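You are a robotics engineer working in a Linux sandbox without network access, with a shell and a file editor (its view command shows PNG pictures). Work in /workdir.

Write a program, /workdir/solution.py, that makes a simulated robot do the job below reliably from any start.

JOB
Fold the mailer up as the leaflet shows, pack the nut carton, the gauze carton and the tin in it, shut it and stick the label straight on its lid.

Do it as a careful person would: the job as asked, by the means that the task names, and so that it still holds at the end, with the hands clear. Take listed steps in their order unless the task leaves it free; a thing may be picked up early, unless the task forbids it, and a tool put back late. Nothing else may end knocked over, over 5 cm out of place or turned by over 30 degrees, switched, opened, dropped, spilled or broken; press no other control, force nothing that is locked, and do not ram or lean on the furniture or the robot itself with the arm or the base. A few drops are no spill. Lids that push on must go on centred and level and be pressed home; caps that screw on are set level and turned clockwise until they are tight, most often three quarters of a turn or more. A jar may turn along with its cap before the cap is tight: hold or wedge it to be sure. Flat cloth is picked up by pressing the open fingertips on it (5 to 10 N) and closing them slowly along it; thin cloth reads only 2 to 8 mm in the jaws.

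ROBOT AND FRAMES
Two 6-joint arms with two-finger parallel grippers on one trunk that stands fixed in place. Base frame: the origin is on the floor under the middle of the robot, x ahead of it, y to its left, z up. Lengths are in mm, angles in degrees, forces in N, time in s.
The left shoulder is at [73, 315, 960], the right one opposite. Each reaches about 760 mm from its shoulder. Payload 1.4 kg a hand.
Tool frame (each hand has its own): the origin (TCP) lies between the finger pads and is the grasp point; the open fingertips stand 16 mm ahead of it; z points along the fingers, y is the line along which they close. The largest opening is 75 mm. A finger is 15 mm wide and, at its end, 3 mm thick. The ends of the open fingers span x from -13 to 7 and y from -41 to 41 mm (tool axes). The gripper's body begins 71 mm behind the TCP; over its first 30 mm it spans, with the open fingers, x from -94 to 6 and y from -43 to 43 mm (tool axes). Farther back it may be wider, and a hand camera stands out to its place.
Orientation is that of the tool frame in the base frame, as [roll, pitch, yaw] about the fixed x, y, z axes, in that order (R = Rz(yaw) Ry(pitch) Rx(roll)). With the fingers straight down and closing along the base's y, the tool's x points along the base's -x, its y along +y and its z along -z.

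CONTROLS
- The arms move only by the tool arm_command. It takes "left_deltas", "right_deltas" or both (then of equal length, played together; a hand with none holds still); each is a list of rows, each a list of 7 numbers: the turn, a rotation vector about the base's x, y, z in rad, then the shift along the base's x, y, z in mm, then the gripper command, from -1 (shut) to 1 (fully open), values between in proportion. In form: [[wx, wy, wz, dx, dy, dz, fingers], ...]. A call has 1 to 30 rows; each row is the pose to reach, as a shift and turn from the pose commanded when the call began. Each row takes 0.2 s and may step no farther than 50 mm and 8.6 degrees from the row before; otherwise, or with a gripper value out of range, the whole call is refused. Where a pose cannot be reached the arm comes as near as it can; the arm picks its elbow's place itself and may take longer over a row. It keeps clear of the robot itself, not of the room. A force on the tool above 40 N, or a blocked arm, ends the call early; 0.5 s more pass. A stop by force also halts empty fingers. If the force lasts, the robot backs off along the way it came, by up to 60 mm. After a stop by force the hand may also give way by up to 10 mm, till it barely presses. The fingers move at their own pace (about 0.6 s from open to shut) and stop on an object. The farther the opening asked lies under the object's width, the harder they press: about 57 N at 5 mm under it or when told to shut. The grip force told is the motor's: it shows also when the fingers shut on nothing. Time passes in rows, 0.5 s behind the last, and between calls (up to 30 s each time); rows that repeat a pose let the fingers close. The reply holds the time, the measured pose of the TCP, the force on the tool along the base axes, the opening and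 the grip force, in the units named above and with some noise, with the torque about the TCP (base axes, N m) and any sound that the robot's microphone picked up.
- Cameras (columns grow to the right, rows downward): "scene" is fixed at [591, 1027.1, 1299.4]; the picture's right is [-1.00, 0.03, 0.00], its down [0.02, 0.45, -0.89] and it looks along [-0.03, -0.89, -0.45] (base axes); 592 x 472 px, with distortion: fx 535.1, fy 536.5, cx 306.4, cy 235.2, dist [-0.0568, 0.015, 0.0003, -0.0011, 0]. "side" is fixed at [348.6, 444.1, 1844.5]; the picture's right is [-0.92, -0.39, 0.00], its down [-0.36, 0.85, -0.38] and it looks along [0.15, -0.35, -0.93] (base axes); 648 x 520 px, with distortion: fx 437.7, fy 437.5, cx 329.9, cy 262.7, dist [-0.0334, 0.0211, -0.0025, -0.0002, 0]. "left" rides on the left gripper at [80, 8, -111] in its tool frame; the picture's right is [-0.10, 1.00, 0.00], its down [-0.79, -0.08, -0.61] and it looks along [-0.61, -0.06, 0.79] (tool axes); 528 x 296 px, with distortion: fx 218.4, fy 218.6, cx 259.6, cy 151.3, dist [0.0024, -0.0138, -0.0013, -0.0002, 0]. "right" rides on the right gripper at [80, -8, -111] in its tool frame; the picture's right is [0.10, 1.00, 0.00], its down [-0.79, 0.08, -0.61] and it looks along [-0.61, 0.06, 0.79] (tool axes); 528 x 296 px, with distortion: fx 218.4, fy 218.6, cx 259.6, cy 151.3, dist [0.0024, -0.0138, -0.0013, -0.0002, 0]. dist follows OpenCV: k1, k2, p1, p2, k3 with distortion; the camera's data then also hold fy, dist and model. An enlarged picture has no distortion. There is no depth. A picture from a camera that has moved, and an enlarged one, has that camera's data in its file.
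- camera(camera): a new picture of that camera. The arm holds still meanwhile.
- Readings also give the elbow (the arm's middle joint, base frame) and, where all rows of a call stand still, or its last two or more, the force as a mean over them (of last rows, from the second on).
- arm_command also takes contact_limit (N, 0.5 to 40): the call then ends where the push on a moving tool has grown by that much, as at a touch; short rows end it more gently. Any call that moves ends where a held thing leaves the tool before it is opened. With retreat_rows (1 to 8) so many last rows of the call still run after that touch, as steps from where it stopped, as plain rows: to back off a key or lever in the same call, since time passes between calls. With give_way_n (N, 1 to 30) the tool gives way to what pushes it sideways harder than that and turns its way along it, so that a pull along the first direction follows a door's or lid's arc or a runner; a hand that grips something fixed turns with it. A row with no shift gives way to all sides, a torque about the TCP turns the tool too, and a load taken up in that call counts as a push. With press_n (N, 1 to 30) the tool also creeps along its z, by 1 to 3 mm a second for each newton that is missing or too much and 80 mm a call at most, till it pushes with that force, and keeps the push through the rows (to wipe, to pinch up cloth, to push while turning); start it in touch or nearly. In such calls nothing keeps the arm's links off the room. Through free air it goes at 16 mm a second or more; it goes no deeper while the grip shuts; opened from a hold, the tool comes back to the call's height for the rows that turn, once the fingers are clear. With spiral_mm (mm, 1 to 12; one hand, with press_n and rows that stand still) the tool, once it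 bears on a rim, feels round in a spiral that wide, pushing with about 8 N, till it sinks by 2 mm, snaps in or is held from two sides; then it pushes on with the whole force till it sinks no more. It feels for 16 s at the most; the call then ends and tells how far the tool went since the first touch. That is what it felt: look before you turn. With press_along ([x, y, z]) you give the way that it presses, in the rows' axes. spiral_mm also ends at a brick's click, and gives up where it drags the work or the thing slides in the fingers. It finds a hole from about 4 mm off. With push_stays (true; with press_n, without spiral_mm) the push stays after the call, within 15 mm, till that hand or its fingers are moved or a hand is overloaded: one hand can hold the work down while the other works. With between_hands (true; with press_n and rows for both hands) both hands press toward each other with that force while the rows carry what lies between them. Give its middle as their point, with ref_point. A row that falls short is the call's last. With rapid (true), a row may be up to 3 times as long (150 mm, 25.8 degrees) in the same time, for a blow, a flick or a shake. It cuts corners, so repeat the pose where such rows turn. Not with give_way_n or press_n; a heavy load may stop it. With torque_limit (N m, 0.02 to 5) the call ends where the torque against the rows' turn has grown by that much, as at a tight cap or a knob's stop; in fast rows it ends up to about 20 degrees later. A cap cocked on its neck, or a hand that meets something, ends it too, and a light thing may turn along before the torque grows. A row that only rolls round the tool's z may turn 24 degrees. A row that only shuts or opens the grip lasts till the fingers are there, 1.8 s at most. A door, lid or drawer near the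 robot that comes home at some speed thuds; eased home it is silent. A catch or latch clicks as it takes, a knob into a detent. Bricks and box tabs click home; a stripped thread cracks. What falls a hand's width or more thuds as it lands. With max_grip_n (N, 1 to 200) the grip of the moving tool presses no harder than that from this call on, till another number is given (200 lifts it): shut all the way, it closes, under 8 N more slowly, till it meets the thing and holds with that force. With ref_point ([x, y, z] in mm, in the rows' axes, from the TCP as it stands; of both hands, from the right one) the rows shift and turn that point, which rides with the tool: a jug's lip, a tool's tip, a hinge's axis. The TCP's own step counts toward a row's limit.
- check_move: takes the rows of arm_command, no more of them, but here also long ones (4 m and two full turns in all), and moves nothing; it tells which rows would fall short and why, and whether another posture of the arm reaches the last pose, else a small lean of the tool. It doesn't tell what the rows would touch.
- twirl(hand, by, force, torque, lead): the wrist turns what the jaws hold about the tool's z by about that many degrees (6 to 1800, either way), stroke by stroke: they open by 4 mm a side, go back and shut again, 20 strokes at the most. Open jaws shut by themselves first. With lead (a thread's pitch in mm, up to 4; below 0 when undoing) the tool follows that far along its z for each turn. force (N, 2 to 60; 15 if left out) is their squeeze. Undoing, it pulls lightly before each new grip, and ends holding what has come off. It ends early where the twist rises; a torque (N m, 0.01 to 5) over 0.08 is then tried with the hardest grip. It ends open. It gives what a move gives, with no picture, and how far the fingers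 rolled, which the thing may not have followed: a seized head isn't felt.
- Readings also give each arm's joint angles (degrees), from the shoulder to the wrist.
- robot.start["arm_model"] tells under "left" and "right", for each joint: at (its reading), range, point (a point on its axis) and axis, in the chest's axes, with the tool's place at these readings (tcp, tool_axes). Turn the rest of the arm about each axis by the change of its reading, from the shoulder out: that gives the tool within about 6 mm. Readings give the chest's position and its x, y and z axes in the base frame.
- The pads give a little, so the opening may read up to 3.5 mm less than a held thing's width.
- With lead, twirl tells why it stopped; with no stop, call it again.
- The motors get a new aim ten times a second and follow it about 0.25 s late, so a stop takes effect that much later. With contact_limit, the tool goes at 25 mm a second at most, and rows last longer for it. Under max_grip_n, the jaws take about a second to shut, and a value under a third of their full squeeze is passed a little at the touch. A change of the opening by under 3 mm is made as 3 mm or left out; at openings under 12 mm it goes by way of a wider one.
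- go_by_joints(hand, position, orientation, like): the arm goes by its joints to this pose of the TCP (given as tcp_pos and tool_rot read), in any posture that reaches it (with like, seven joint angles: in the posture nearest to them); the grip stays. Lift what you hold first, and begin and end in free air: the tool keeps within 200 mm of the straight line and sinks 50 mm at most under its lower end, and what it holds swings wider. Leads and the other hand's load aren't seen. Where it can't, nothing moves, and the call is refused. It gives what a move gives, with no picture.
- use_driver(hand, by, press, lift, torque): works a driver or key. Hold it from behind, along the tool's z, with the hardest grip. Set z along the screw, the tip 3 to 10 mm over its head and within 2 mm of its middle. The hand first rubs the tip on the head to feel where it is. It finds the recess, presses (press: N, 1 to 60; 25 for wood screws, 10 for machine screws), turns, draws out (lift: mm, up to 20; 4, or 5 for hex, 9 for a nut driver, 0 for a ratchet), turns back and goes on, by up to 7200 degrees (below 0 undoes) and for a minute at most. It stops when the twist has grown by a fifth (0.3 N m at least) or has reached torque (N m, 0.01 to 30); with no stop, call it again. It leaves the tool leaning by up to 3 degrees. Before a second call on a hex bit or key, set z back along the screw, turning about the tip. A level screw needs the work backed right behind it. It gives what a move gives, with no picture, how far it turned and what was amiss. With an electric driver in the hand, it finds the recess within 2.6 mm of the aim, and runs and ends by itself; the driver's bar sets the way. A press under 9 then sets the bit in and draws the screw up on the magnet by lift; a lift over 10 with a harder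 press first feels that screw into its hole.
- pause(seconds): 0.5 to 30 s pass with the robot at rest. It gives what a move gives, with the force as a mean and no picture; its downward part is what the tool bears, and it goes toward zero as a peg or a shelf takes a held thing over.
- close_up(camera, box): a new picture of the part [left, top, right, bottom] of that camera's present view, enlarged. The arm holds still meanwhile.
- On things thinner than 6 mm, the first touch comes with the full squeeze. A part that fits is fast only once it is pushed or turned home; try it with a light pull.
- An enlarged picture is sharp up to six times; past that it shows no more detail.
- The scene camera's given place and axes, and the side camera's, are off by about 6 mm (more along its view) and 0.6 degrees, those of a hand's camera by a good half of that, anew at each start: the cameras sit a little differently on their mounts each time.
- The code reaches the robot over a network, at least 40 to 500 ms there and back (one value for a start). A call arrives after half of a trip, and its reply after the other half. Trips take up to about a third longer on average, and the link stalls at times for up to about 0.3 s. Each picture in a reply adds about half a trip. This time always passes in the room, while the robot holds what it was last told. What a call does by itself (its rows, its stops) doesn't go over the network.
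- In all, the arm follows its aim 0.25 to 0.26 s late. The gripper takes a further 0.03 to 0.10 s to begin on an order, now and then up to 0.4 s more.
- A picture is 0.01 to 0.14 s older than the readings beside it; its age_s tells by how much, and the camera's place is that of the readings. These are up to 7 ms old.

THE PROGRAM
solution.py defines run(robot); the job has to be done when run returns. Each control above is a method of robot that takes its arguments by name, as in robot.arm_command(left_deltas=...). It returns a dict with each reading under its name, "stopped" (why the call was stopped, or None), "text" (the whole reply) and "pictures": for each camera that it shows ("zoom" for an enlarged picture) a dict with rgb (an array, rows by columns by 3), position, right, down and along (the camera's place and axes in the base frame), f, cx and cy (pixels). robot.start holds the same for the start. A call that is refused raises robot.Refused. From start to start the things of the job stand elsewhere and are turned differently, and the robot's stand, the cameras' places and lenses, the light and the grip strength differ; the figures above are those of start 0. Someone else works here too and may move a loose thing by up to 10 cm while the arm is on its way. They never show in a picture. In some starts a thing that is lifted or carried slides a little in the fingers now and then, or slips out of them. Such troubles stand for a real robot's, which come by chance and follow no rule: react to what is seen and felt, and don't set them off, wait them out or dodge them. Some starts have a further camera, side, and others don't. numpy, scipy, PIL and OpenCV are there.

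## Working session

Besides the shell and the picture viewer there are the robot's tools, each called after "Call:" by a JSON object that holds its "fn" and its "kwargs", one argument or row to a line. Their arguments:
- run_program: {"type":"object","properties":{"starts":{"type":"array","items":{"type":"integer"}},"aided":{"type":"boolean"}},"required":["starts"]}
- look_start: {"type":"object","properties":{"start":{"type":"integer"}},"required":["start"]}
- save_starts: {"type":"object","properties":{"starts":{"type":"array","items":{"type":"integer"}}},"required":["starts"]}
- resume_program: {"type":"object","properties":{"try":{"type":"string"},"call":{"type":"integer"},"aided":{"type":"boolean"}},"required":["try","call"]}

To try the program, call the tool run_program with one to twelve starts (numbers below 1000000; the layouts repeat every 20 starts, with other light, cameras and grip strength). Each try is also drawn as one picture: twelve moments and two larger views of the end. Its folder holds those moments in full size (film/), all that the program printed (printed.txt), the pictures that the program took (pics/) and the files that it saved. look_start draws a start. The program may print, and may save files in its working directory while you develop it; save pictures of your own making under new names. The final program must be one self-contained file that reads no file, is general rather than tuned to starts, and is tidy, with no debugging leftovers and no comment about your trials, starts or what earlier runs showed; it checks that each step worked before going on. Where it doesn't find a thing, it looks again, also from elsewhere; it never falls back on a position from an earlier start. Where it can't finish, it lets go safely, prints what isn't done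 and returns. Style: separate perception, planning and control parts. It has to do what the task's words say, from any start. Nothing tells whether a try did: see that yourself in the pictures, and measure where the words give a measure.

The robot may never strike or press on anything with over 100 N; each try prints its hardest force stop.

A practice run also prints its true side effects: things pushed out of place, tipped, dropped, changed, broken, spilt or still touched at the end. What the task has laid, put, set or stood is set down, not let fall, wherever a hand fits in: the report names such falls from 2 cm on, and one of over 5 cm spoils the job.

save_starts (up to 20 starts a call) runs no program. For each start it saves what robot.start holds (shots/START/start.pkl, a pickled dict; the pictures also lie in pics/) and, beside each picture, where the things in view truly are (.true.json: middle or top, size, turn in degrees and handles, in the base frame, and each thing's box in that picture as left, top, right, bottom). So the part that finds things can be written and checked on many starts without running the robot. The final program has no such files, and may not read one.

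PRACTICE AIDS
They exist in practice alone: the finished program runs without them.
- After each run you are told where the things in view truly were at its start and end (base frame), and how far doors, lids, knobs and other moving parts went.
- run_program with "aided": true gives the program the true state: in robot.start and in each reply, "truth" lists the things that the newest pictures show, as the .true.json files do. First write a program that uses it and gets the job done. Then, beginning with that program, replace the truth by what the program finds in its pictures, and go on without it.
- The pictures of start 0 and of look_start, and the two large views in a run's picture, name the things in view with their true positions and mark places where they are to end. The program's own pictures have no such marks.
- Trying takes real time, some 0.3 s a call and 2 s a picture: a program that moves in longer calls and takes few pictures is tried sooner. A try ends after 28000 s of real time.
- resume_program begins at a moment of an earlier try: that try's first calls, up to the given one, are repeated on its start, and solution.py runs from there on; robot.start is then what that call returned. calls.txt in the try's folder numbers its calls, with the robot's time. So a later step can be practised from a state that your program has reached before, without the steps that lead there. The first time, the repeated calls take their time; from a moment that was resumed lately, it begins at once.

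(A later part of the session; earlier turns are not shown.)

Call:
{"fn": "run_program", "kwargs": {
  "starts": [24,25,27,29,30,31,32,33,35,39],
  "aided": true
}}

```text
start 24: the program ran to its end; ended at 1592 s after 694 calls; force stops 0; side effects: none; picture: runs/086_start24/film.png
truly, at the start (base frame, mm): mailer middle [437.0, 9.0, 741.0], turned -127.0 degrees; nut carton middle [513.0, 345.0, 758.0], turned -118.0 degrees; mailer inside top [440.0, 6.0, 743.0], turned -127.0 degrees; gauze carton middle [579.0, 309.0, 758.0], turned -118.0 degrees; tin middle [648.0, 272.0, 758.0], turned -118.0 degrees; label middle [474.0, -348.0, 815.0], turned -73.0 degrees; mailer right outer wall middle [363.0, -91.0, 741.0], turned to -0.0 degrees (shut 90.0, open 0.0); mailer right front ear middle [301.0, -26.0, 741.0], turned to -0.0 degrees (shut 90.0, open 0.0); mailer right wall top middle [340.0, -122.0, 741.0], turned to 0.0 degrees (shut 90.0, open 0.0); mailer right inner wall middle [317.0, -153.0, 741.0], turned to 0.0 degrees (shut 90.0, open 0.0); mailer right back ear middle [443.0, -131.0, 741.0], turned to 0.0 degrees (shut 90.0, open 0.0); mailer front wall middle [366.0, 62.0, 741.0], turned to 0.0 degrees (shut 90.0, open 0.0); mailer back wall middle [509.0, -45.0, 741.0], turned to -0.0 degrees (shut 90.0, open 0.0); mailer right lid wing middle [518.0, -180.0, 741.0], turned to 0.0 degrees (shut 90.0, open 0.0); mailer left front ear middle [432.0, 149.0, 741.0], turned to -0.0 degrees (shut 90.0, open 0.0); mailer lid middle [580.0, -97.0, 741.0], turned to -0.0 degrees (shut 90.0, open 0.0)
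truly, at the end (base frame, mm): mailer middle [373.0, 16.0, 741.0], turned -88.0 degrees; nut carton middle [371.0, 46.0, 751.0], turned -178.0 degrees; mailer inside top [377.0, 16.0, 743.0], turned -88.0 degrees; gauze carton middle [404.0, -11.0, 751.0], turned -88.0 degrees; tin middle [357.0, -13.0, 751.0], turned -115.0 degrees; label middle [474.0, -348.0, 815.0], turned -73.0 degrees; mailer tuck flap middle [313.0, 13.0, 873.0], turned to 47.3 degrees (shut 90.0, open 0.0); mailer left lid wing middle [366.0, 93.0, 824.0], turned to 88.5 degrees (shut 90.0, open 0.0); mailer right lid wing middle [372.0, -62.0, 824.0], turned to 88.5 degrees (shut 90.0, open 0.0); mailer left wall top middle [370.0, 101.0, 813.0], turned to 81.1 degrees (shut 90.0, open 0.0); mailer right wall top middle [376.0, -69.0, 813.0], turned to 83.3 degrees (shut 90.0, open 0.0); mailer left front ear middle [339.0, 100.0, 776.0], turned to 89.5 degrees (shut 90.0, open 0.0); mailer right front ear middle [346.0, -70.0, 776.0], turned to 89.8 degrees (shut 90.0, open 0.0); mailer lid middle [385.0, 16.0, 845.0], turned to 50.6 degrees (shut 90.0, open 0.0); mailer left outer wall middle [370.0, 104.0, 777.0], turned to 89.7 degrees (shut 90.0, open 0.0); mailer left inner wall middle [370.0, 97.0, 779.0], turned to 98.3 degrees (shut 90.0, open 0.0)
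truly, parts that move: mailer right outer wall turns from 90 (shut) to 0 (open) degrees: -0 at the start, -0 to 90.4 on the way, 89.7 at the end; mailer right front ear turns from 90 (shut) to 0 (open) degrees: -0 at the start, -19.2 to 155.9 on the way, 89.8 at the end; mailer right wall top turns from 90 (shut) to 0 (open) degrees: 0 at the start, -2.3 to 98.1 on the way, 83.3 at the end; mailer right inner wall turns from 90 (shut) to 0 (open) degrees: 0 at the start, -3.8 to 110 on the way, 96.1 at the end; mailer right back ear turns from 90 (shut) to 0 (open) degrees: 0 at the start, -5.3 to 157.6 on the way, 89.9 at the end; mailer front wall turns from 90 (shut) to 0 (open) degrees: 0 at the start, 0 to 143.6 on the way, 89.5 at the end; mailer back wall turns from 90 (shut) to 0 (open) degrees: -0 at the start, -0 to 101.5 on the way, 90.8 at the end; mailer right lid wing turns from 90 (shut) to 0 (open) degrees: 0 at the start, 0 to 146.5 on the way, 88.5 at the end
EXC Failed('the tuck flap does not go in (no clear pose for the left hand)') shut_lid:2554 until:2330

start 25: the program ran to its end; ended at 1417 s after 555 calls; force stops 1, the hardest at 88 N; side effects: tin was let fall 5 cm into its place; picture: runs/086_start25/film.png
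truly, at the start (base frame, mm): mailer middle [475.0, 39.0, 741.0], turned -50.0 degrees; nut carton middle [509.0, 353.0, 758.0], turned 71.0 degrees; mailer inside top [478.0, 41.0, 743.0], turned -50.0 degrees; gauze carton middle [438.0, 377.0, 758.0], turned 71.0 degrees; tin middle [364.0, 402.0, 758.0], turned 71.0 degrees; label middle [441.0, -374.0, 815.0], turned -102.0 degrees; mailer left front ear middle [338.0, 66.0, 741.0], turned to -0.0 degrees (shut 90.0, open 0.0); mailer front wall middle [406.0, -18.0, 741.0], turned to 0.0 degrees (shut 90.0, open 0.0); mailer right front ear middle [477.0, -102.0, 741.0], turned to -0.0 degrees (shut 90.0, open 0.0); mailer left outer wall middle [396.0, 134.0, 741.0], turned to -0.0 degrees (shut 90.0, open 0.0); mailer left wall top middle [371.0, 164.0, 741.0], turned to 0.0 degrees (shut 90.0, open 0.0); mailer left inner wall middle [347.0, 193.0, 741.0], turned to 0.0 degrees (shut 90.0, open 0.0); order parts board middle [438.0, 377.0, 745.0], turned 71.0 degrees; mailer right outer wall middle [554.0, -57.0, 741.0], turned to -0.0 degrees (shut 90.0, open 0.0); mailer left back ear middle [473.0, 179.0, 741.0], turned to 0.0 degrees (shut 90.0, open 0.0); mailer right wall top middle [579.0, -87.0, 741.0], turned to 0.0 degrees (shut 90.0, open 0.0)
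truly, at the end (base frame, mm): mailer middle [390.0, 35.0, 822.0], turned -88.0 degrees; nut carton middle [395.0, 100.0, 771.0], turned 2.0 degrees; mailer inside top [394.0, 37.0, 823.0], turned -88.0 degrees; gauze carton middle [319.0, 309.0, 748.0], turned -46.0 degrees; tin middle [387.0, 66.0, 774.0], turned -143.0 degrees; label middle [441.0, -374.0, 815.0], turned -102.0 degrees; mailer right front ear middle [359.0, 33.0, 914.0], turned to 89.5 degrees (shut 90.0, open 0.0); mailer right wall top middle [389.0, 68.0, 928.0], turned to 80.9 degrees (shut 90.0, open 0.0); mailer right outer wall middle [390.0, 34.0, 918.0], turned to 89.7 degrees (shut 90.0, open 0.0); mailer right inner wall middle [390.0, 38.0, 912.0], turned to 98.4 degrees (shut 90.0, open 0.0); mailer right lid wing middle [441.0, 110.0, 965.0], turned to -0.1 degrees (shut 90.0, open 0.0); mailer front wall middle [334.0, 66.0, 836.0], turned to 88.9 degrees (shut 90.0, open 0.0); mailer right back ear middle [420.0, 34.0, 914.0], turned to 89.5 degrees (shut 90.0, open 0.0); mailer lid middle [440.0, 150.0, 870.0], turned to 0.9 degrees (shut 90.0, open 0.0); mailer tuck flap middle [437.0, 228.0, 903.0], turned to 0.5 degrees (shut 90.0, open 0.0); mailer back wall middle [443.0, 69.0, 836.0], turned to 89.8 degrees (shut 90.0, open 0.0)
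truly, parts that move: mailer left front ear turns from 90 (shut) to 0 (open) degrees: -0 at the start, -19.6 to 153.4 on the way, 89.5 at the end; mailer front wall turns from 90 (shut) to 0 (open) degrees: 0 at the start, 0 to 143.7 on the way, 88.9 at the end; mailer right front ear turns from 90 (shut) to 0 (open) degrees: -0 at the start, -19.6 to 155.3 on the way, 89.5 at the end; mailer left outer wall turns from 90 (shut) to 0 (open) degrees: -0 at the start, -0 to 90.4 on the way, 89.6 at the end; mailer left wall top turns from 90 (shut) to 0 (open) degrees: 0 at the start, -1.2 to 97.6 on the way, 93.6 at the end; mailer left inner wall turns from 90 (shut) to 0 (open) degrees: 0 at the start, -2.5 to 109.9 on the way, 86.7 at the end; mailer right outer wall turns from 90 (shut) to 0 (open) degrees: -0 at the start, -0 to 90.3 on the way, 89.7 at the end; mailer left back ear turns from 90 (shut) to 0 (open) degrees: 0 at the start, -1.3 to 149.9 on the way, 89.5 at the end
EXC Failed('the mailer cannot be made out') fold_wings:2540 fold_in:2485 until:2345 look:1957

start 27: the program ran to its end; ended at 150 s after 73 calls; force stops 0; side effects: none; picture: runs/086_start27/film.png
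truly, at the start (base frame, mm): mailer middle [482.0, 84.0, 741.0], turned -152.0 degrees; nut carton middle [422.0, 364.0, 758.0], turned -89.0 degrees; mailer inside top [484.0, 80.0, 743.0], turned -152.0 degrees; gauze carton middle [497.0, 365.0, 758.0], turned -89.0 degrees; tin middle [575.0, 366.0, 758.0], turned -89.0 degrees; label middle [470.0, -345.0, 815.0], turned -87.0 degrees; mailer right inner wall middle [305.0, -11.0, 741.0], turned to -0.0 degrees (shut 90.0, open 0.0); mailer right wall top middle [339.0, 7.0, 741.0], turned to -0.0 degrees (shut 90.0, open 0.0); mailer right outer wall middle [373.0, 25.0, 741.0], turned to -0.0 degrees (shut 90.0, open 0.0); mailer right back ear middle [428.0, -45.0, 741.0], turned to 0.0 degrees (shut 90.0, open 0.0); mailer right front ear middle [345.0, 110.0, 741.0], turned to -0.0 degrees (shut 90.0, open 0.0); mailer right lid wing middle [474.0, -121.0, 741.0], turned to 0.0 degrees (shut 90.0, open 0.0); mailer back wall middle [525.0, 5.0, 741.0], turned to -0.0 degrees (shut 90.0, open 0.0); mailer front wall middle [440.0, 162.0, 741.0], turned to 0.0 degrees (shut 90.0, open 0.0); mailer lid middle [566.0, -73.0, 741.0], turned to -0.0 degrees (shut 90.0, open 0.0); order parts board middle [497.0, 365.0, 745.0], turned -89.0 degrees
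truly, at the end (base frame, mm): mailer middle [482.0, 84.0, 741.0], turned -152.0 degrees; nut carton middle [422.0, 364.0, 758.0], turned -89.0 degrees; mailer inside top [484.0, 80.0, 743.0], turned -152.0 degrees; gauze carton middle [497.0, 365.0, 758.0], turned -89.0 degrees; tin middle [575.0, 366.0, 758.0], turned -89.0 degrees; label middle [470.0, -345.0, 815.0], turned -87.0 degrees; order parts board middle [497.0, 365.0, 745.0], turned -89.0 degrees; mailer left front ear middle [537.0, 213.0, 741.0], turned to -0.0 degrees (shut 90.0, open 0.0); mailer front wall middle [440.0, 162.0, 741.0], turned to 0.0 degrees (shut 90.0, open 0.0); mailer right front ear middle [345.0, 110.0, 741.0], turned to -0.0 degrees (shut 90.0, open 0.0); mailer left outer wall middle [592.0, 142.0, 741.0], turned to -0.0 degrees (shut 90.0, open 0.0); mailer left wall top middle [626.0, 160.0, 741.0], turned to 0.0 degrees (shut 90.0, open 0.0); mailer left inner wall middle [660.0, 178.0, 741.0], turned to 0.0 degrees (shut 90.0, open 0.0); mailer right inner wall middle [305.0, -11.0, 741.0], turned to -0.0 degrees (shut 90.0, open 0.0); mailer right wall top middle [339.0, 7.0, 741.0], turned to -0.0 degrees (shut 90.0, open 0.0); mailer right outer wall middle [373.0, 25.0, 741.0], turned to -0.0 degrees (shut 90.0, open 0.0)
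truly, parts that move: mailer right inner wall turns from 90 (shut) to 0 (open) degrees: -0 at the start, -0 to -0 on the way, -0 at the end; mailer right wall top turns from 90 (shut) to 0 (open) degrees: -0 at the start, -0 to -0 on the way, -0 at the end; mailer right outer wall turns from 90 (shut) to 0 (open) degrees: -0 at the start, -0 to -0 on the way, -0 at the end; mailer right back ear turns from 90 (shut) to 0 (open) degrees: 0 at the start, 0 to 0 on the way, 0 at the end; mailer right front ear turns from 90 (shut) to 0 (open) degrees: -0 at the start, -0 to -0 on the way, -0 at the end; mailer right lid wing turns from 90 (shut) to 0 (open) degrees: 0 at the start, 0 to 0 on the way, 0 at the end; mailer back wall turns from 90 (shut) to 0 (open) degrees: -0 at the start, -0 to -0 on the way, -0 at the end; mailer front wall turns from 90 (shut) to 0 (open) degrees: 0 at the start, 0 to 0 on the way, 0 at the end
EXC Failed('the gauze carton is not to be seen') survey:2671 survey:2376 map_table:2387 search:2410

start 29: the program ran to its end; ended at 382 s after 135 calls; force stops 0; side effects: parcel front is still touched; picture: runs/086_start29/film.png
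truly, at the start (base frame, mm): mailer middle [467.0, -21.0, 741.0], turned -86.0 degrees; nut carton middle [589.0, 272.0, 758.0], turned 78.0 degrees; mailer inside top [471.0, -20.0, 743.0], turned -86.0 degrees; gauze carton middle [516.0, 288.0, 758.0], turned 78.0 degrees; tin middle [440.0, 304.0, 758.0], turned 78.0 degrees; label middle [479.0, -454.0, 815.0], turned -62.0 degrees; mailer front wall middle [379.0, -28.0, 741.0], turned to 0.0 degrees (shut 90.0, open 0.0); mailer right front ear middle [388.0, -136.0, 741.0], turned to -0.0 degrees (shut 90.0, open 0.0); mailer right outer wall middle [477.0, -144.0, 741.0], turned to -0.0 degrees (shut 90.0, open 0.0); mailer left front ear middle [371.0, 81.0, 741.0], turned to -0.0 degrees (shut 90.0, open 0.0); mailer right wall top middle [480.0, -183.0, 741.0], turned to 0.0 degrees (shut 90.0, open 0.0); mailer right inner wall middle [483.0, -221.0, 741.0], turned to 0.0 degrees (shut 90.0, open 0.0); mailer left outer wall middle [458.0, 103.0, 741.0], turned to -0.0 degrees (shut 90.0, open 0.0); mailer back wall middle [557.0, -14.0, 741.0], turned to -0.0 degrees (shut 90.0, open 0.0); mailer right back ear middle [564.0, -123.0, 741.0], turned to 0.0 degrees (shut 90.0, open 0.0); mailer left wall top middle [455.0, 142.0, 741.0], turned to 0.0 degrees (shut 90.0, open 0.0)
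truly, at the end (base frame, mm): mailer middle [390.0, 69.0, 968.0], turned -18.0 degrees; nut carton middle [589.0, 273.0, 758.0], turned 78.0 degrees; mailer inside top [392.0, 72.0, 966.0], turned -18.0 degrees; gauze carton middle [516.0, 289.0, 758.0], turned 78.0 degrees; tin middle [440.0, 304.0, 758.0], turned 78.0 degrees; label middle [479.0, -454.0, 815.0], turned -62.0 degrees; mailer front wall middle [339.0, 64.0, 1036.0], turned to 36.4 degrees (shut 90.0, open 0.0); mailer left front ear middle [254.0, 91.0, 972.0], turned to 0.0 degrees (shut 90.0, open 0.0); mailer right front ear middle [424.0, 36.0, 1097.0], turned to 0.1 degrees (shut 90.0, open 0.0); mailer left outer wall middle [293.0, 101.0, 897.0], turned to -0.0 degrees (shut 90.0, open 0.0); mailer left wall top middle [263.0, 111.0, 875.0], turned to 0.0 degrees (shut 90.0, open 0.0); mailer right outer wall middle [487.0, 38.0, 1039.0], turned to 0.5 degrees (shut 90.0, open 0.0); mailer back wall middle [445.0, 107.0, 910.0], turned to 21.1 degrees (shut 90.0, open 0.0); mailer left inner wall middle [233.0, 120.0, 853.0], turned to -0.0 degrees (shut 90.0, open 0.0); mailer left back ear middle [359.0, 134.0, 849.0], turned to 0.0 degrees (shut 90.0, open 0.0); mailer right wall top middle [517.0, 29.0, 1062.0], turned to 1.2 degrees (shut 90.0, open 0.0)
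truly, parts that move: mailer front wall turns from 90 (shut) to 0 (open) degrees: 0 at the start, 0 to 104.7 on the way, 36.4 at the end; mailer right front ear turns from 90 (shut) to 0 (open) degrees: -0 at the start, -0 to 0.1 on the way, 0.1 at the end; mailer right outer wall turns from 90 (shut) to 0 (open) degrees: -0 at the start, -0 to 4 on the way, 0.5 at the end; mailer left front ear turns from 90 (shut) to 0 (open) degrees: -0 at the start, -0 to -0 on the way, 0 at the end; mailer right wall top turns from 90 (shut) to 0 (open) degrees: 0 at the start, 0 to 1.3 on the way, 1.2 at the end; mailer right inner wall turns from 90 (shut) to 0 (open) degrees: 0 at the start, 0 to 0 on the way, 0 at the end; mailer left outer wall turns from 90 (shut) to 0 (open) degrees: -0 at the start, -0 to 1.9 on the way, -0 at the end; mailer back wall turns from 90 (shut) to 0 (open) degrees: -0 at the start, -0 to 57.4 on the way, 21.1 at the end
EXC Failed('the mailer cannot be made out') raise_long_walls:2478 until:2345 look:1957

start 30: the program ran to its end; ended at 1375 s after 536 calls; force stops 0; side effects: tin was let fall 5 cm into its place; picture: runs/086_start30/film.png
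truly, at the start (base frame, mm): mailer middle [449.0, 13.0, 741.0], turned -106.0 degrees; nut carton middle [471.0, 382.0, 758.0], turned 101.0 degrees; mailer inside top [453.0, 12.0, 743.0], turned -106.0 degrees; gauze carton middle [398.0, 367.0, 758.0], turned 101.0 degrees; tin middle [321.0, 352.0, 758.0], turned 101.0 degrees; label middle [483.0, -355.0, 815.0], turned -129.0 degrees; mailer left front ear middle [395.0, 143.0, 741.0], turned to -0.0 degrees (shut 90.0, open 0.0); order parts board middle [398.0, 367.0, 745.0], turned 101.0 degrees; mailer left wall top middle [495.0, 170.0, 741.0], turned to 0.0 degrees (shut 90.0, open 0.0); mailer left inner wall middle [506.0, 206.0, 741.0], turned to 0.0 degrees (shut 90.0, open 0.0); mailer left outer wall middle [484.0, 132.0, 741.0], turned to -0.0 degrees (shut 90.0, open 0.0); mailer front wall middle [363.0, 39.0, 741.0], turned to 0.0 degrees (shut 90.0, open 0.0); label feeder middle [514.0, -380.0, 777.0], turned -129.0 degrees; mailer right inner wall middle [392.0, -180.0, 741.0], turned to 0.0 degrees (shut 90.0, open 0.0); mailer left back ear middle [564.0, 93.0, 741.0], turned to 0.0 degrees (shut 90.0, open 0.0); mailer right front ear middle [333.0, -66.0, 741.0], turned to -0.0 degrees (shut 90.0, open 0.0)
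truly, at the end (base frame, mm): mailer middle [386.0, -16.0, 822.0], turned -91.0 degrees; nut carton middle [400.0, 25.0, 776.0], turned -1.0 degrees; mailer inside top [390.0, -15.0, 823.0], turned -91.0 degrees; gauze carton middle [355.0, 268.0, 754.0], turned -35.0 degrees; tin middle [358.0, 38.0, 785.0], turned -112.0 degrees; label middle [483.0, -355.0, 815.0], turned -129.0 degrees; mailer right front ear middle [356.0, -17.0, 914.0], turned to 89.5 degrees (shut 90.0, open 0.0); mailer right outer wall middle [386.0, -17.0, 918.0], turned to 89.7 degrees (shut 90.0, open 0.0); mailer right wall top middle [387.0, 17.0, 929.0], turned to 79.6 degrees (shut 90.0, open 0.0); mailer right inner wall middle [386.0, -13.0, 912.0], turned to 99.8 degrees (shut 90.0, open 0.0); mailer right back ear middle [417.0, -18.0, 914.0], turned to 89.5 degrees (shut 90.0, open 0.0); mailer front wall middle [332.0, 17.0, 836.0], turned to 88.8 degrees (shut 90.0, open 0.0); mailer right lid wing middle [441.0, 57.0, 965.0], turned to 0.3 degrees (shut 90.0, open 0.0); mailer back wall middle [441.0, 16.0, 836.0], turned to 89.6 degrees (shut 90.0, open 0.0); mailer tuck flap middle [443.0, 175.0, 903.0], turned to 0.4 degrees (shut 90.0, open 0.0); mailer lid middle [442.0, 97.0, 870.0], turned to 0.3 degrees (shut 90.0, open 0.0)
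truly, parts that move: mailer left front ear turns from 90 (shut) to 0 (open) degrees: -0 at the start, -27.9 to 150.9 on the way, 89.5 at the end; mailer left wall top turns from 90 (shut) to 0 (open) degrees: 0 at the start, -0.1 to 97.9 on the way, 92.4 at the end; mailer left inner wall turns from 90 (shut) to 0 (open) degrees: 0 at the start, -1.3 to 108.9 on the way, 87.9 at the end; mailer left outer wall turns from 90 (shut) to 0 (open) degrees: -0 at the start, -0 to 90.3 on the way, 89.6 at the end; mailer front wall turns from 90 (shut) to 0 (open) degrees: 0 at the start, -0.1 to 147 on the way, 88.8 at the end; mailer right inner wall turns from 90 (shut) to 0 (open) degrees: 0 at the start, -3.9 to 110.2 on the way, 99.8 at the end; mailer left back ear turns from 90 (shut) to 0 (open) degrees: 0 at the start, -1.3 to 159.1 on the way, 89.5 at the end; mailer right front ear turns from 90 (shut) to 0 (open) degrees: -0 at the start, -27.9 to 157.4 on the way, 89.5 at the end
EXC Failed('the mailer cannot be made out') fold_wings:2540 fold_in:2485 until:2345 look:1957

start 31: the program ran to its end; ended at 2178 s after 838 calls; force stops 0; side effects: none; picture: runs/086_start31/film.png
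truly, at the start (base frame, mm): mailer middle [411.0, -93.0, 741.0], turned -149.0 degrees; nut carton middle [540.0, 217.0, 758.0], turned 43.0 degrees; mailer inside top [413.0, -96.0, 743.0], turned -149.0 degrees; gauze carton middle [489.0, 272.0, 758.0], turned 43.0 degrees; tin middle [436.0, 329.0, 758.0], turned 43.0 degrees; label middle [358.0, -480.0, 815.0], turned -117.0 degrees; mailer right outer wall middle [305.0, -157.0, 741.0], turned to -0.0 degrees (shut 90.0, open 0.0); mailer right wall top middle [271.0, -177.0, 741.0], turned to 0.0 degrees (shut 90.0, open 0.0); mailer right front ear middle [272.0, -73.0, 741.0], turned to -0.0 degrees (shut 90.0, open 0.0); mailer right inner wall middle [239.0, -196.0, 741.0], turned to 0.0 degrees (shut 90.0, open 0.0); mailer right back ear middle [363.0, -224.0, 741.0], turned to 0.0 degrees (shut 90.0, open 0.0); mailer front wall middle [365.0, -16.0, 741.0], turned to 0.0 degrees (shut 90.0, open 0.0); mailer back wall middle [457.0, -170.0, 741.0], turned to -0.0 degrees (shut 90.0, open 0.0); mailer right lid wing middle [414.0, -298.0, 741.0], turned to 0.0 degrees (shut 90.0, open 0.0); mailer lid middle [502.0, -245.0, 741.0], turned to -0.0 degrees (shut 90.0, open 0.0); mailer left front ear middle [459.0, 39.0, 741.0], turned to -0.0 degrees (shut 90.0, open 0.0)
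truly, at the end (base frame, mm): mailer middle [400.0, 13.0, 741.0], turned -124.0 degrees; nut carton middle [410.0, 21.0, 761.0], turned -37.0 degrees; mailer inside top [404.0, 10.0, 743.0], turned -124.0 degrees; gauze carton middle [455.0, 40.0, 752.0], turned 56.0 degrees; tin middle [416.0, 66.0, 751.0], turned 9.0 degrees; label middle [358.0, -480.0, 815.0], turned -117.0 degrees; mailer right wall top middle [353.0, -58.0, 813.0], turned to 80.7 degrees (shut 90.0, open 0.0); mailer right lid wing middle [356.0, -51.0, 791.0], turned to 89.1 degrees (shut 90.0, open 0.0); mailer right outer wall middle [351.0, -61.0, 777.0], turned to 89.7 degrees (shut 90.0, open 0.0); mailer right inner wall middle [355.0, -55.0, 779.0], turned to 98.7 degrees (shut 90.0, open 0.0); mailer right front ear middle [328.0, -41.0, 776.0], turned to 89.5 degrees (shut 90.0, open 0.0); mailer right back ear middle [378.0, -74.0, 775.0], turned to 89.5 degrees (shut 90.0, open 0.0); mailer tuck flap middle [358.0, 41.0, 790.0], turned to 95.3 degrees (shut 90.0, open 0.0); mailer left wall top middle [448.0, 83.0, 812.0], turned to 91.9 degrees (shut 90.0, open 0.0); mailer lid middle [401.0, 12.0, 817.0], turned to 83.9 degrees (shut 90.0, open 0.0); mailer front wall middle [355.0, 43.0, 777.0], turned to 89.3 degrees (shut 90.0, open 0.0)
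truly, parts that move: mailer right outer wall turns from 90 (shut) to 0 (open) degrees: -0 at the start, -0 to 90.3 on the way, 89.7 at the end; mailer right wall top turns from 90 (shut) to 0 (open) degrees: 0 at the start, -2.4 to 97.9 on the way, 80.7 at the end; mailer right front ear turns from 90 (shut) to 0 (open) degrees: -0 at the start, -18.9 to 153.8 on the way, 89.5 at the end; mailer right inner wall turns from 90 (shut) to 0 (open) degrees: 0 at the start, -3.8 to 102.3 on the way, 98.7 at the end; mailer right back ear turns from 90 (shut) to 0 (open) degrees: 0 at the start, -4.8 to 146.3 on the way, 89.5 at the end; mailer front wall turns from 90 (shut) to 0 (open) degrees: 0 at the start, 0 to 143.4 on the way, 89.3 at the end; mailer back wall turns from 90 (shut) to 0 (open) degrees: -0 at the start, -0 to 91.1 on the way, 91.1 at the end; mailer right lid wing turns from 90 (shut) to 0 (open) degrees: 0 at the start, 0 to 146.7 on the way, 89.1 at the end
EXC Failed('the lid does not stay shut') shut_lid:2555 until:2330

start 32: the program ran to its end; ended at 1545 s after 659 calls; force stops 0; side effects: none; picture: runs/086_start32/film.png
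truly, at the start (base frame, mm): mailer middle [471.0, -101.0, 741.0], turned -122.0 degrees; nut carton middle [610.0, 220.0, 758.0], turned 42.0 degrees; mailer inside top [474.0, -103.0, 743.0], turned -122.0 degrees; gauze carton middle [561.0, 276.0, 758.0], turned 42.0 degrees; tin middle [509.0, 334.0, 758.0], turned 42.0 degrees; label middle [538.0, -446.0, 815.0], turned -94.0 degrees; mailer right front ear middle [338.0, -146.0, 741.0], turned to -0.0 degrees (shut 90.0, open 0.0); mailer right outer wall middle [405.0, -206.0, 741.0], turned to -0.0 degrees (shut 90.0, open 0.0); mailer right wall top middle [384.0, -239.0, 741.0], turned to 0.0 degrees (shut 90.0, open 0.0); mailer front wall middle [395.0, -53.0, 741.0], turned to 0.0 degrees (shut 90.0, open 0.0); mailer right inner wall middle [364.0, -271.0, 741.0], turned to 0.0 degrees (shut 90.0, open 0.0); mailer right back ear middle [487.0, -240.0, 741.0], turned to 0.0 degrees (shut 90.0, open 0.0); mailer left front ear middle [454.0, 38.0, 741.0], turned to -0.0 degrees (shut 90.0, open 0.0); mailer back wall middle [547.0, -148.0, 741.0], turned to -0.0 degrees (shut 90.0, open 0.0); mailer left outer wall middle [537.0, 4.0, 741.0], turned to -0.0 degrees (shut 90.0, open 0.0); mailer right lid wing middle [566.0, -282.0, 741.0], turned to 0.0 degrees (shut 90.0, open 0.0)
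truly, at the end (base frame, mm): mailer middle [375.0, 30.0, 741.0], turned -87.0 degrees; nut carton middle [372.0, 62.0, 751.0], turned 3.0 degrees; mailer inside top [379.0, 30.0, 743.0], turned -87.0 degrees; gauze carton middle [406.0, 7.0, 751.0], turned 93.0 degrees; tin middle [359.0, 3.0, 751.0], turned 49.0 degrees; label middle [538.0, -446.0, 815.0], turned -94.0 degrees; mailer tuck flap middle [314.0, 27.0, 873.0], turned to 46.0 degrees (shut 90.0, open 0.0); mailer left lid wing middle [366.0, 108.0, 824.0], turned to 88.5 degrees (shut 90.0, open 0.0); mailer right lid wing middle [375.0, -48.0, 824.0], turned to 88.5 degrees (shut 90.0, open 0.0); mailer left wall top middle [370.0, 115.0, 813.0], turned to 81.8 degrees (shut 90.0, open 0.0); mailer right wall top middle [379.0, -55.0, 813.0], turned to 82.4 degrees (shut 90.0, open 0.0); mailer left front ear middle [339.0, 113.0, 776.0], turned to 89.5 degrees (shut 90.0, open 0.0); mailer lid middle [386.0, 31.0, 845.0], turned to 51.0 degrees (shut 90.0, open 0.0); mailer left outer wall middle [369.0, 119.0, 777.0], turned to 89.7 degrees (shut 90.0, open 0.0); mailer right front ear middle [349.0, -56.0, 776.0], turned to 89.5 degrees (shut 90.0, open 0.0); mailer left inner wall middle [370.0, 111.0, 779.0], turned to 97.6 degrees (shut 90.0, open 0.0)
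truly, parts that move: mailer right front ear turns from 90 (shut) to 0 (open) degrees: -0 at the start, -27.9 to 149.3 on the way, 89.5 at the end; mailer right outer wall turns from 90 (shut) to 0 (open) degrees: -0 at the start, -0 to 90.4 on the way, 89.7 at the end; mailer right wall top turns from 90 (shut) to 0 (open) degrees: 0 at the start, -3.6 to 98.2 on the way, 82.4 at the end; mailer front wall turns from 90 (shut) to 0 (open) degrees: 0 at the start, -0.5 to 147.1 on the way, 89.5 at the end; mailer right inner wall turns from 90 (shut) to 0 (open) degrees: 0 at the start, -5.1 to 108.8 on the way, 97 at the end; mailer right back ear turns from 90 (shut) to 0 (open) degrees: 0 at the start, -4.9 to 147.6 on the way, 89.5 at the end; mailer left front ear turns from 90 (shut) to 0 (open) degrees: -0 at the start, -27.9 to 160.1 on the way, 89.5 at the end; mailer back wall turns from 90 (shut) to 0 (open) degrees: -0 at the start, -0 to 91.1 on the way, 90.8 at the end
EXC Failed('the tuck flap does not go in (no clear pose for the left hand)') shut_lid:2554 until:2330

start 33: the program ran to its end; ended at 1402 s after 626 calls; force stops 0; side effects: none; picture: runs/086_start33/film.png
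truly, at the start (base frame, mm): mailer middle [458.0, 24.0, 741.0], turned -61.0 degrees; nut carton middle [506.0, 436.0, 758.0], turned 112.0 degrees; mailer inside top [462.0, 26.0, 743.0], turned -61.0 degrees; gauze carton middle [437.0, 408.0, 758.0], turned 112.0 degrees; tin middle [364.0, 379.0, 758.0], turned 112.0 degrees; label middle [426.0, -349.0, 815.0], turned -91.0 degrees; label feeder middle [466.0, -350.0, 777.0], turned -91.0 degrees; order parts board middle [437.0, 408.0, 745.0], turned 112.0 degrees; mailer right front ear middle [433.0, -114.0, 741.0], turned to -0.0 degrees (shut 90.0, open 0.0); mailer right inner wall middle [555.0, -152.0, 741.0], turned to 0.0 degrees (shut 90.0, open 0.0); mailer right wall top middle [536.0, -119.0, 741.0], turned to 0.0 degrees (shut 90.0, open 0.0); mailer right outer wall middle [518.0, -85.0, 741.0], turned to -0.0 degrees (shut 90.0, open 0.0); mailer front wall middle [380.0, -19.0, 741.0], turned to 0.0 degrees (shut 90.0, open 0.0)
truly, at the end (base frame, mm): mailer middle [379.0, 12.0, 741.0], turned -89.0 degrees; nut carton middle [382.0, 43.0, 751.0], turned 1.0 degrees; mailer inside top [383.0, 12.0, 743.0], turned -89.0 degrees; gauze carton middle [406.0, -14.0, 751.0], turned 91.0 degrees; tin middle [360.0, -15.0, 751.0], turned 114.0 degrees; label middle [426.0, -349.0, 815.0], turned -91.0 degrees; mailer tuck flap middle [436.0, 13.0, 949.0], turned to 0.3 degrees (shut 90.0, open 0.0); mailer left lid wing middle [407.0, 90.0, 865.0], turned to 88.6 degrees (shut 90.0, open 0.0); mailer right lid wing middle [410.0, -66.0, 865.0], turned to 85.6 degrees (shut 90.0, open 0.0); mailer left wall top middle [378.0, 98.0, 813.0], turned to 87.8 degrees (shut 90.0, open 0.0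); mailer right wall top middle [380.0, -73.0, 813.0], turned to 80.1 degrees (shut 90.0, open 0.0); mailer lid middle [435.0, 13.0, 865.0], turned to -0.5 degrees (shut 90.0, open 0.0); mailer left front ear middle [347.0, 97.0, 776.0], turned to 89.5 degrees (shut 90.0, open 0.0); mailer right front ear middle [350.0, -73.0, 776.0], turned to 89.5 degrees (shut 90.0, open 0.0); mailer left outer wall middle [378.0, 101.0, 777.0], turned to 89.6 degrees (shut 90.0, open 0.0); mailer left inner wall middle [378.0, 94.0, 778.0], turned to 91.6 degrees (shut 90.0, open 0.0)
truly, parts that move: mailer right front ear turns from 90 (shut) to 0 (open) degrees: -0 at the start, -27.9 to 155.3 on the way, 89.5 at the end; mailer right inner wall turns from 90 (shut) to 0 (open) degrees: 0 at the start, -3.1 to 110.4 on the way, 99.2 at the end; mailer right wall top turns from 90 (shut) to 0 (open) degrees: 0 at the start, -1.8 to 97.8 on the way, 80.1 at the end; mailer right outer wall turns from 90 (shut) to 0 (open) degrees: -0 at the start, -0 to 90.4 on the way, 89.7 at the end; mailer front wall turns from 90 (shut) to 0 (open) degrees: 0 at the start, 0 to 147 on the way, 89.4 at the end; mailer left front ear turns from 90 (shut) to 0 (open) degrees: -0 at the start, -27.9 to 163.3 on the way, 89.5 at the end; mailer left inner wall turns from 90 (shut) to 0 (open) degrees: 0 at the start, -2.9 to 109.6 on the way, 91.6 at the end; mailer left wall top turns from 90 (shut) to 0 (open) degrees: 0 at the start, -1.6 to 98 on the way, 87.8 at the end
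EXC Failed('the tuck flap does not stay folded (no clear pose for the left hand)') shut_lid:2552 until:2330

start 35: the program ran to its end; ended at 1763 s after 728 calls; force stops 0; side effects: pk label is still touched; picture: runs/086_start35/film.png
truly, at the start (base frame, mm): mailer middle [458.0, 84.0, 741.0], turned -129.0 degrees; nut carton middle [396.0, 379.0, 758.0], turned -70.0 degrees; mailer inside top [461.0, 81.0, 743.0], turned -129.0 degrees; gauze carton middle [467.0, 404.0, 758.0], turned -70.0 degrees; tin middle [540.0, 431.0, 758.0], turned -70.0 degrees; label middle [460.0, -288.0, 815.0], turned -68.0 degrees; mailer right inner wall middle [330.0, -72.0, 741.0], turned to 0.0 degrees (shut 90.0, open 0.0); mailer right wall top middle [355.0, -42.0, 741.0], turned to 0.0 degrees (shut 90.0, open 0.0); mailer right outer wall middle [379.0, -12.0, 741.0], turned to -0.0 degrees (shut 90.0, open 0.0); mailer right front ear middle [321.0, 56.0, 741.0], turned to -0.0 degrees (shut 90.0, open 0.0); mailer right back ear middle [457.0, -56.0, 741.0], turned to 0.0 degrees (shut 90.0, open 0.0); mailer front wall middle [389.0, 140.0, 741.0], turned to 0.0 degrees (shut 90.0, open 0.0); mailer right lid wing middle [529.0, -108.0, 741.0], turned to 0.0 degrees (shut 90.0, open 0.0); mailer back wall middle [527.0, 27.0, 741.0], turned to -0.0 degrees (shut 90.0, open 0.0); label feeder middle [498.0, -273.0, 777.0], turned -68.0 degrees; order parts board middle [467.0, 404.0, 745.0], turned -70.0 degrees
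truly, at the end (base frame, mm): mailer middle [384.0, 21.0, 741.0], turned -93.0 degrees; nut carton middle [385.0, 55.0, 751.0], turned -4.0 degrees; mailer inside top [388.0, 21.0, 743.0], turned -93.0 degrees; gauze carton middle [411.0, -6.0, 751.0], turned -93.0 degrees; tin middle [362.0, -5.0, 751.0], turned -75.0 degrees; label middle [285.0, -134.0, 1013.0], turned 49.0 degrees; mailer right wall top middle [379.0, -64.0, 813.0], turned to 81.0 degrees (shut 90.0, open 0.0); mailer left wall top middle [389.0, 106.0, 813.0], turned to 81.1 degrees (shut 90.0, open 0.0); mailer left front ear middle [359.0, 108.0, 776.0], turned to 89.5 degrees (shut 90.0, open 0.0); mailer right front ear middle [349.0, -62.0, 776.0], turned to 89.5 degrees (shut 90.0, open 0.0); mailer right lid wing middle [382.0, -56.0, 784.0], turned to 89.2 degrees (shut 90.0, open 0.0); mailer right outer wall middle [379.0, -67.0, 777.0], turned to 89.7 degrees (shut 90.0, open 0.0); mailer left lid wing middle [390.0, 98.0, 784.0], turned to 89.2 degrees (shut 90.0, open 0.0); mailer right inner wall middle [379.0, -60.0, 779.0], turned to 98.3 degrees (shut 90.0, open 0.0); mailer left outer wall middle [389.0, 110.0, 777.0], turned to 89.7 degrees (shut 90.0, open 0.0); mailer left inner wall middle [389.0, 103.0, 779.0], turned to 98.2 degrees (shut 90.0, open 0.0)
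truly, parts that move: mailer right inner wall turns from 90 (shut) to 0 (open) degrees: 0 at the start, -5 to 109.3 on the way, 98.3 at the end; mailer right wall top turns from 90 (shut) to 0 (open) degrees: 0 at the start, -3.6 to 98.4 on the way, 81 at the end; mailer right outer wall turns from 90 (shut) to 0 (open) degrees: -0 at the start, -0.1 to 90.3 on the way, 89.7 at the end; mailer right front ear turns from 90 (shut) to 0 (open) degrees: -0 at the start, -21.6 to 154.9 on the way, 89.5 at the end; mailer right back ear turns from 90 (shut) to 0 (open) degrees: 0 at the start, -5.2 to 160 on the way, 89.5 at the end; mailer front wall turns from 90 (shut) to 0 (open) degrees: 0 at the start, -0.6 to 144.4 on the way, 89.3 at the end; mailer right lid wing turns from 90 (shut) to 0 (open) degrees: 0 at the start, 0 to 146.9 on the way, 89.2 at the end; mailer back wall turns from 90 (shut) to 0 (open) degrees: -0 at the start, -0 to 91.1 on the way, 91.1 at the end
EXC Failed('the label is not on the lid (no clear pose for the right hand)') stick_label:2572 until:2330

start 39: the program ran to its end; ended at 1462 s after 619 calls; force stops 0; side effects: pk nuts was dropped, not set down; nut carton was let fall 7 cm into its place; picture: runs/086_start39/film.png
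truly, at the start (base frame, mm): mailer middle [398.0, 65.0, 741.0], turned -92.0 degrees; nut carton middle [451.0, 369.0, 758.0], turned 88.0 degrees; mailer inside top [402.0, 65.0, 743.0], turned -92.0 degrees; gauze carton middle [376.0, 371.0, 758.0], turned 88.0 degrees; tin middle [298.0, 374.0, 758.0], turned 88.0 degrees; label middle [437.0, -221.0, 815.0], turned -116.0 degrees; mailer right front ear middle [306.0, -41.0, 741.0], turned to -0.0 degrees (shut 90.0, open 0.0); mailer front wall middle [308.0, 68.0, 741.0], turned to 0.0 degrees (shut 90.0, open 0.0); mailer right outer wall middle [394.0, -59.0, 741.0], turned to -0.0 degrees (shut 90.0, open 0.0); mailer right wall top middle [392.0, -98.0, 741.0], turned to 0.0 degrees (shut 90.0, open 0.0); mailer right inner wall middle [391.0, -136.0, 741.0], turned to 0.0 degrees (shut 90.0, open 0.0); mailer left front ear middle [313.0, 177.0, 741.0], turned to -0.0 degrees (shut 90.0, open 0.0); mailer right back ear middle [482.0, -47.0, 741.0], turned to 0.0 degrees (shut 90.0, open 0.0); mailer back wall middle [487.0, 62.0, 741.0], turned to -0.0 degrees (shut 90.0, open 0.0); mailer left outer wall middle [402.0, 189.0, 741.0], turned to -0.0 degrees (shut 90.0, open 0.0); order parts board middle [376.0, 371.0, 745.0], turned 88.0 degrees
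truly, at the end (base frame, mm): mailer middle [385.0, 19.0, 741.0], turned -87.0 degrees; nut carton middle [450.0, 325.0, 758.0], turned 93.0 degrees; mailer inside top [389.0, 19.0, 743.0], turned -87.0 degrees; gauze carton middle [416.0, -5.0, 751.0], turned 94.0 degrees; tin middle [370.0, -10.0, 751.0], turned 31.0 degrees; label middle [437.0, -221.0, 815.0], turned -116.0 degrees; mailer tuck flap middle [443.0, 22.0, 949.0], turned to 0.3 degrees (shut 90.0, open 0.0); mailer right lid wing middle [419.0, -58.0, 865.0], turned to 86.3 degrees (shut 90.0, open 0.0); mailer left lid wing middle [411.0, 99.0, 865.0], turned to 87.1 degrees (shut 90.0, open 0.0); mailer right wall top middle [389.0, -66.0, 813.0], turned to 80.8 degrees (shut 90.0, open 0.0); mailer left wall top middle [380.0, 104.0, 813.0], turned to 80.7 degrees (shut 90.0, open 0.0); mailer lid middle [441.0, 22.0, 865.0], turned to -1.1 degrees (shut 90.0, open 0.0); mailer right front ear middle [359.0, -67.0, 776.0], turned to 89.5 degrees (shut 90.0, open 0.0); mailer left front ear middle [350.0, 103.0, 776.0], turned to 89.5 degrees (shut 90.0, open 0.0); mailer right outer wall middle [389.0, -69.0, 777.0], turned to 89.7 degrees (shut 90.0, open 0.0); mailer right inner wall middle [389.0, -62.0, 779.0], turned to 98.5 degrees (shut 90.0, open 0.0)
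truly, parts that move: mailer right front ear turns from 90 (shut) to 0 (open) degrees: -0 at the start, -27.9 to 151 on the way, 89.5 at the end; mailer front wall turns from 90 (shut) to 0 (open) degrees: 0 at the start, -0.7 to 147 on the way, 89.4 at the end; mailer right outer wall turns from 90 (shut) to 0 (open) degrees: -0 at the start, -0 to 90.4 on the way, 89.7 at the end; mailer right wall top turns from 90 (shut) to 0 (open) degrees: 0 at the start, -3.6 to 98 on the way, 80.8 at the end; mailer right inner wall turns from 90 (shut) to 0 (open) degrees: 0 at the start, -5 to 110 on the way, 98.5 at the end; mailer left front ear turns from 90 (shut) to 0 (open) degrees: -0 at the start, -27.9 to 162 on the way, 89.5 at the end; mailer right back ear turns from 90 (shut) to 0 (open) degrees: 0 at the start, -5 to 154.7 on the way, 89.5 at the end; mailer back wall turns from 90 (shut) to 0 (open) degrees: -0 at the start, -0 to 91.1 on the way, 89.4 at the end
EXC Failed('the tuck flap does not stay folded (no clear pose for the left hand)') shut_lid:2552 until:2330
```

```bash
cd /workdir && cp -r src tools/src_086
./lg.sh 086_start25 pack_items | head -60; echo; ./lg.sh 086_start30 pack_items | head -40
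```

```text
== pack_items 2008s cpu 88s
   located gauze carton [-0.3  2.   0. ] 1
   seen [-2.5 -0.   0. ] 0.57
grip 51.1 l[-351.8 41.7 11.7] e[2.2 -1.8 1.8] F[-1. -0. 3.] M[6. -1. 1.] -0 0
grip 51.1 l[20.8 11.3 91.2] e[2.2 1.7 5.3] F[2. -1. 1.] M[6. -1. 1.] -0 0
set 51.1 l[24.4 16. 3.8] e[2.6 2. 2.7] F[-3. -4. 1.] M[6. -0. 1.] -0 0
look25 fit 0.59 1s [384.  36. -90.] | [-0. -0.] 0
   shows gauze carton (array([26.5, 27. ]), -1) 0.58
   located tin [-0.3  1.8  0. ] 19
   seen [2.5 0.  0. ] 0.76
grip 47.5 l[-371.4 -17.3 11.4] e[0.1 -1.1 2.1] F[-0. -1. 4.] M[5. -1. 1.] -1 0
grip 47.5 l[21.6 -18.2 89.9] e[3.4 1.2 6.6] F[1. 0. 2.] M[5. -1. 1.] -1 0
set 47.5 l[26.4 -14.2 3.6] e[2.6 2.2 2.9] F[-3. -4. 1.] M[5. -5. 1.] -1 0
look26 fit 0.59 1s [381.  37. -90.] | [1. 0.] 0
   shows tin (array([ 28.5, -16. ]), 0) 0.74
   located nut carton [3.3 1.5 0. ] 1
   seen [0.5 0.5 0. ] 0.84
grip 41.7 l[-318.1 122.8 10.7] e[1.9 -0.6 2.8] F[1. 1. 3.] M[6. -2. 1.] -1 0
grip 41.7 l[-31.3 -6.4 90.6] e[3.3 3.4 5.9] F[1. 0. 0.] M[6. -2. 1.] -1 0
set 41.7 l[-33.1 -5.4 6.6] e[1.1 2.4 -0.1] F[4. 2. -2.] M[5. -2. 1.] -1 0
   moved tin [359.0, 5.0, 751.0] [357.0, 9.0, 751.0] 72.0 70.0
look27 fit 0.59 1s [380.  40. -92.] | [1. 0.] 0
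   shows nut carton (array([-30.5,   0. ]), 0) 1.09
   things [('gau', [26.0, 26.0, 11.0], 1), ('tin', [27.0, -21.0, 11.0], -18), ('nut', [-31.0, -1.0, 11.0], 90), ('lab', [407.0, 73.0, 75.0], -10)]
== fold_wings 2234s cpu 94s
   moved mailer [378.0, 35.0, 741.0] [405.0, -28.0, 741.0] -92.0 -95.0
   moved nut carton [378.0, 66.0, 751.0] [406.0, 3.0, 751.0] -2.0 -4.0
   moved gauze carton [404.0, 8.0, 751.0] [430.0, -56.0, 751.0] 89.0 86.0
   moved tin [357.0, 9.0, 751.0] [383.0, -53.0, 751.0] 70.0 68.0
   ! stopped in row 1 (left hand): the force on the tool passed its limit at 88 N (the readings are from after the stop)
   FAILED stopped in row 1 (left hand): the force on the tool passed its limit at 88 N (the readings are from after the stop); the commanded pose is now the measured one
   moved tin [392.0, 60.0, 774.0] [387.0, 66.0, 774.0] -137.0 -143.0
look28 fit -0.01 15s [380.  40. -92.] | [-11.   0.] -4
look29 fit -0.08 32s [380.  40. -92.] | [-11.   0.] -4
   FAILED the mailer cannot be made out
look30 fit 0.01 16s [380.  40. -92.] | [-11.   0.] -4
look31 fit -0.07 32s [380.  40. -92.] | [-11.   0.] -4
EXC Failed('the mailer cannot be made out') fold_wings:2540 fold_in:2485 until:2345 look:1957

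== pack_items 1908s cpu 67s
grip 2.2 l[-41.8 -53.7 38.3] e[0.2 -0.2 -0.5] F[2. 3. -1.] M[5. -2. 2.] -0 0
look23 fit 0.62 1s [385.  17. -88.] | [-1. -1.] 1
   located gauze carton [-2.1  6.2  0. ] 1
   seen [0.5 2.5 0. ] 0.53
grip 51.3 l[-351.3 12. 11.5] e[0.7 0.8 2. ] F[-0. -1. 4.] M[5. -1. 1.] -1 0
grip 51.3 l[21.4 10.3 95.3] e[1.6 2.7 1.2] F[-3. -2. 1.] M[5. -1. 1.] -1 0
set 51.3 l[24.7 16.4 3.7] e[2.3 1.6 2.8] F[-2. -2. 1.] M[5. -1. 1.] -1 0
look24 fit 0.60 1s [385.  16. -87.] | [-1. -1.] 0
   shows gauze carton (array([25.5, 30. ]), 0) 1.08
   located tin [-4.1  1.8  0. ] -11
   seen [-1.  0.  0.] 0.7
grip 47.4 l[-342.7 -45. 11.2] e[-0.3 2.5 2.3] F[1. -0. 5.] M[5. -1. 1.] -1 0
   moved tin [356.0, -7.0, 839.0] [357.0, -11.0, 839.0] 74.0 74.0
grip 47.4 l[21.8 -20.7 90.4] e[3.2 3.7 6.1] F[-3. -3. -0.] M[5. -1. 1.] -1 0
set 47.3 l[26. -16.6 4.5] e[3. 4.6 2. ] F[-3. -4. 2.] M[5. -2. 1.] -1 0
look25 fit 0.58 1s [384.  15. -87.] | [-1. -1.] 0
   shows tin (array([ 28.5, -17.5]), 0) 0.67
   located nut carton [7.3 2.6 0. ] 1
   seen [-0.5  2.   0. ] 0.96
grip 41.5 l[-359.2 100.7 10.6] e[0.5 1.5 2.9] F[0. 0. 2.] M[5. -1. 1.] -1 0
grip 41.5 l[-34.1 -7.3 88.8] e[6.1 4.3 7.7] F[1. -1. 1.] M[5. -1. 1.] -1 0
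set 41.5 l[-30.9 -5.8 6.4] e[-1.1 2.8 0.1] F[4. 1. -1.] M[5. -1. 1.] -1 0
look26 fit 0.60 0s [383.  17. -88.] | [-1. -1.] 0
   shows nut carton (array([-32.5,  -1. ]), 0) 1.19
   things [('gau', [25.0, 28.0, 11.0], -1), ('tin', [25.0, -22.0, 11.0], -10), ('nut', [-32.0, 0.0, 11.0], 89), ('lab', [369.0, 89.0, 75.0], -41)]
== fold_wings 2190s cpu 74s
   moved mailer [382.0, 12.0, 741.0] [410.0, -51.0, 741.0] -89.0 -91.0
   moved nut carton [380.0, 43.0, 751.0] [409.0, -20.0, 751.0] 1.0 -2.0
   moved tin [360.0, -15.0, 751.0] [388.0, -78.0, 751.0] 82.0 80.0
   ! heard: thud
grip 2.6 l[-47. -55.5 40.7] e[5.7 2.3 -3.3] F[-2. -2. -1.] M[35. -2. 97.] 7 70 tL=92 iL=88
look27 fit 0.12 10s [383.  17. -88.] | [ 8. 26.] 2
look28 fit -0.29 23s [383.  17. -88.] | [ 8. 26.] 2
   FAILED the mailer cannot be made out
   moved tin [344.0, 37.0, 785.0] [357.0, 36.0, 785.0] -111.0 -114.0
look29 fit -0.05 13s [383.  17. -88.] | [-5. 27.] 2
look30 fit -0.07 26s [383.  17. -88.] | [-5. 27.] 2
EXC Failed('the mailer cannot be made out') fold_wings:2540 fold_in:2485 until:2345 look:1957
```

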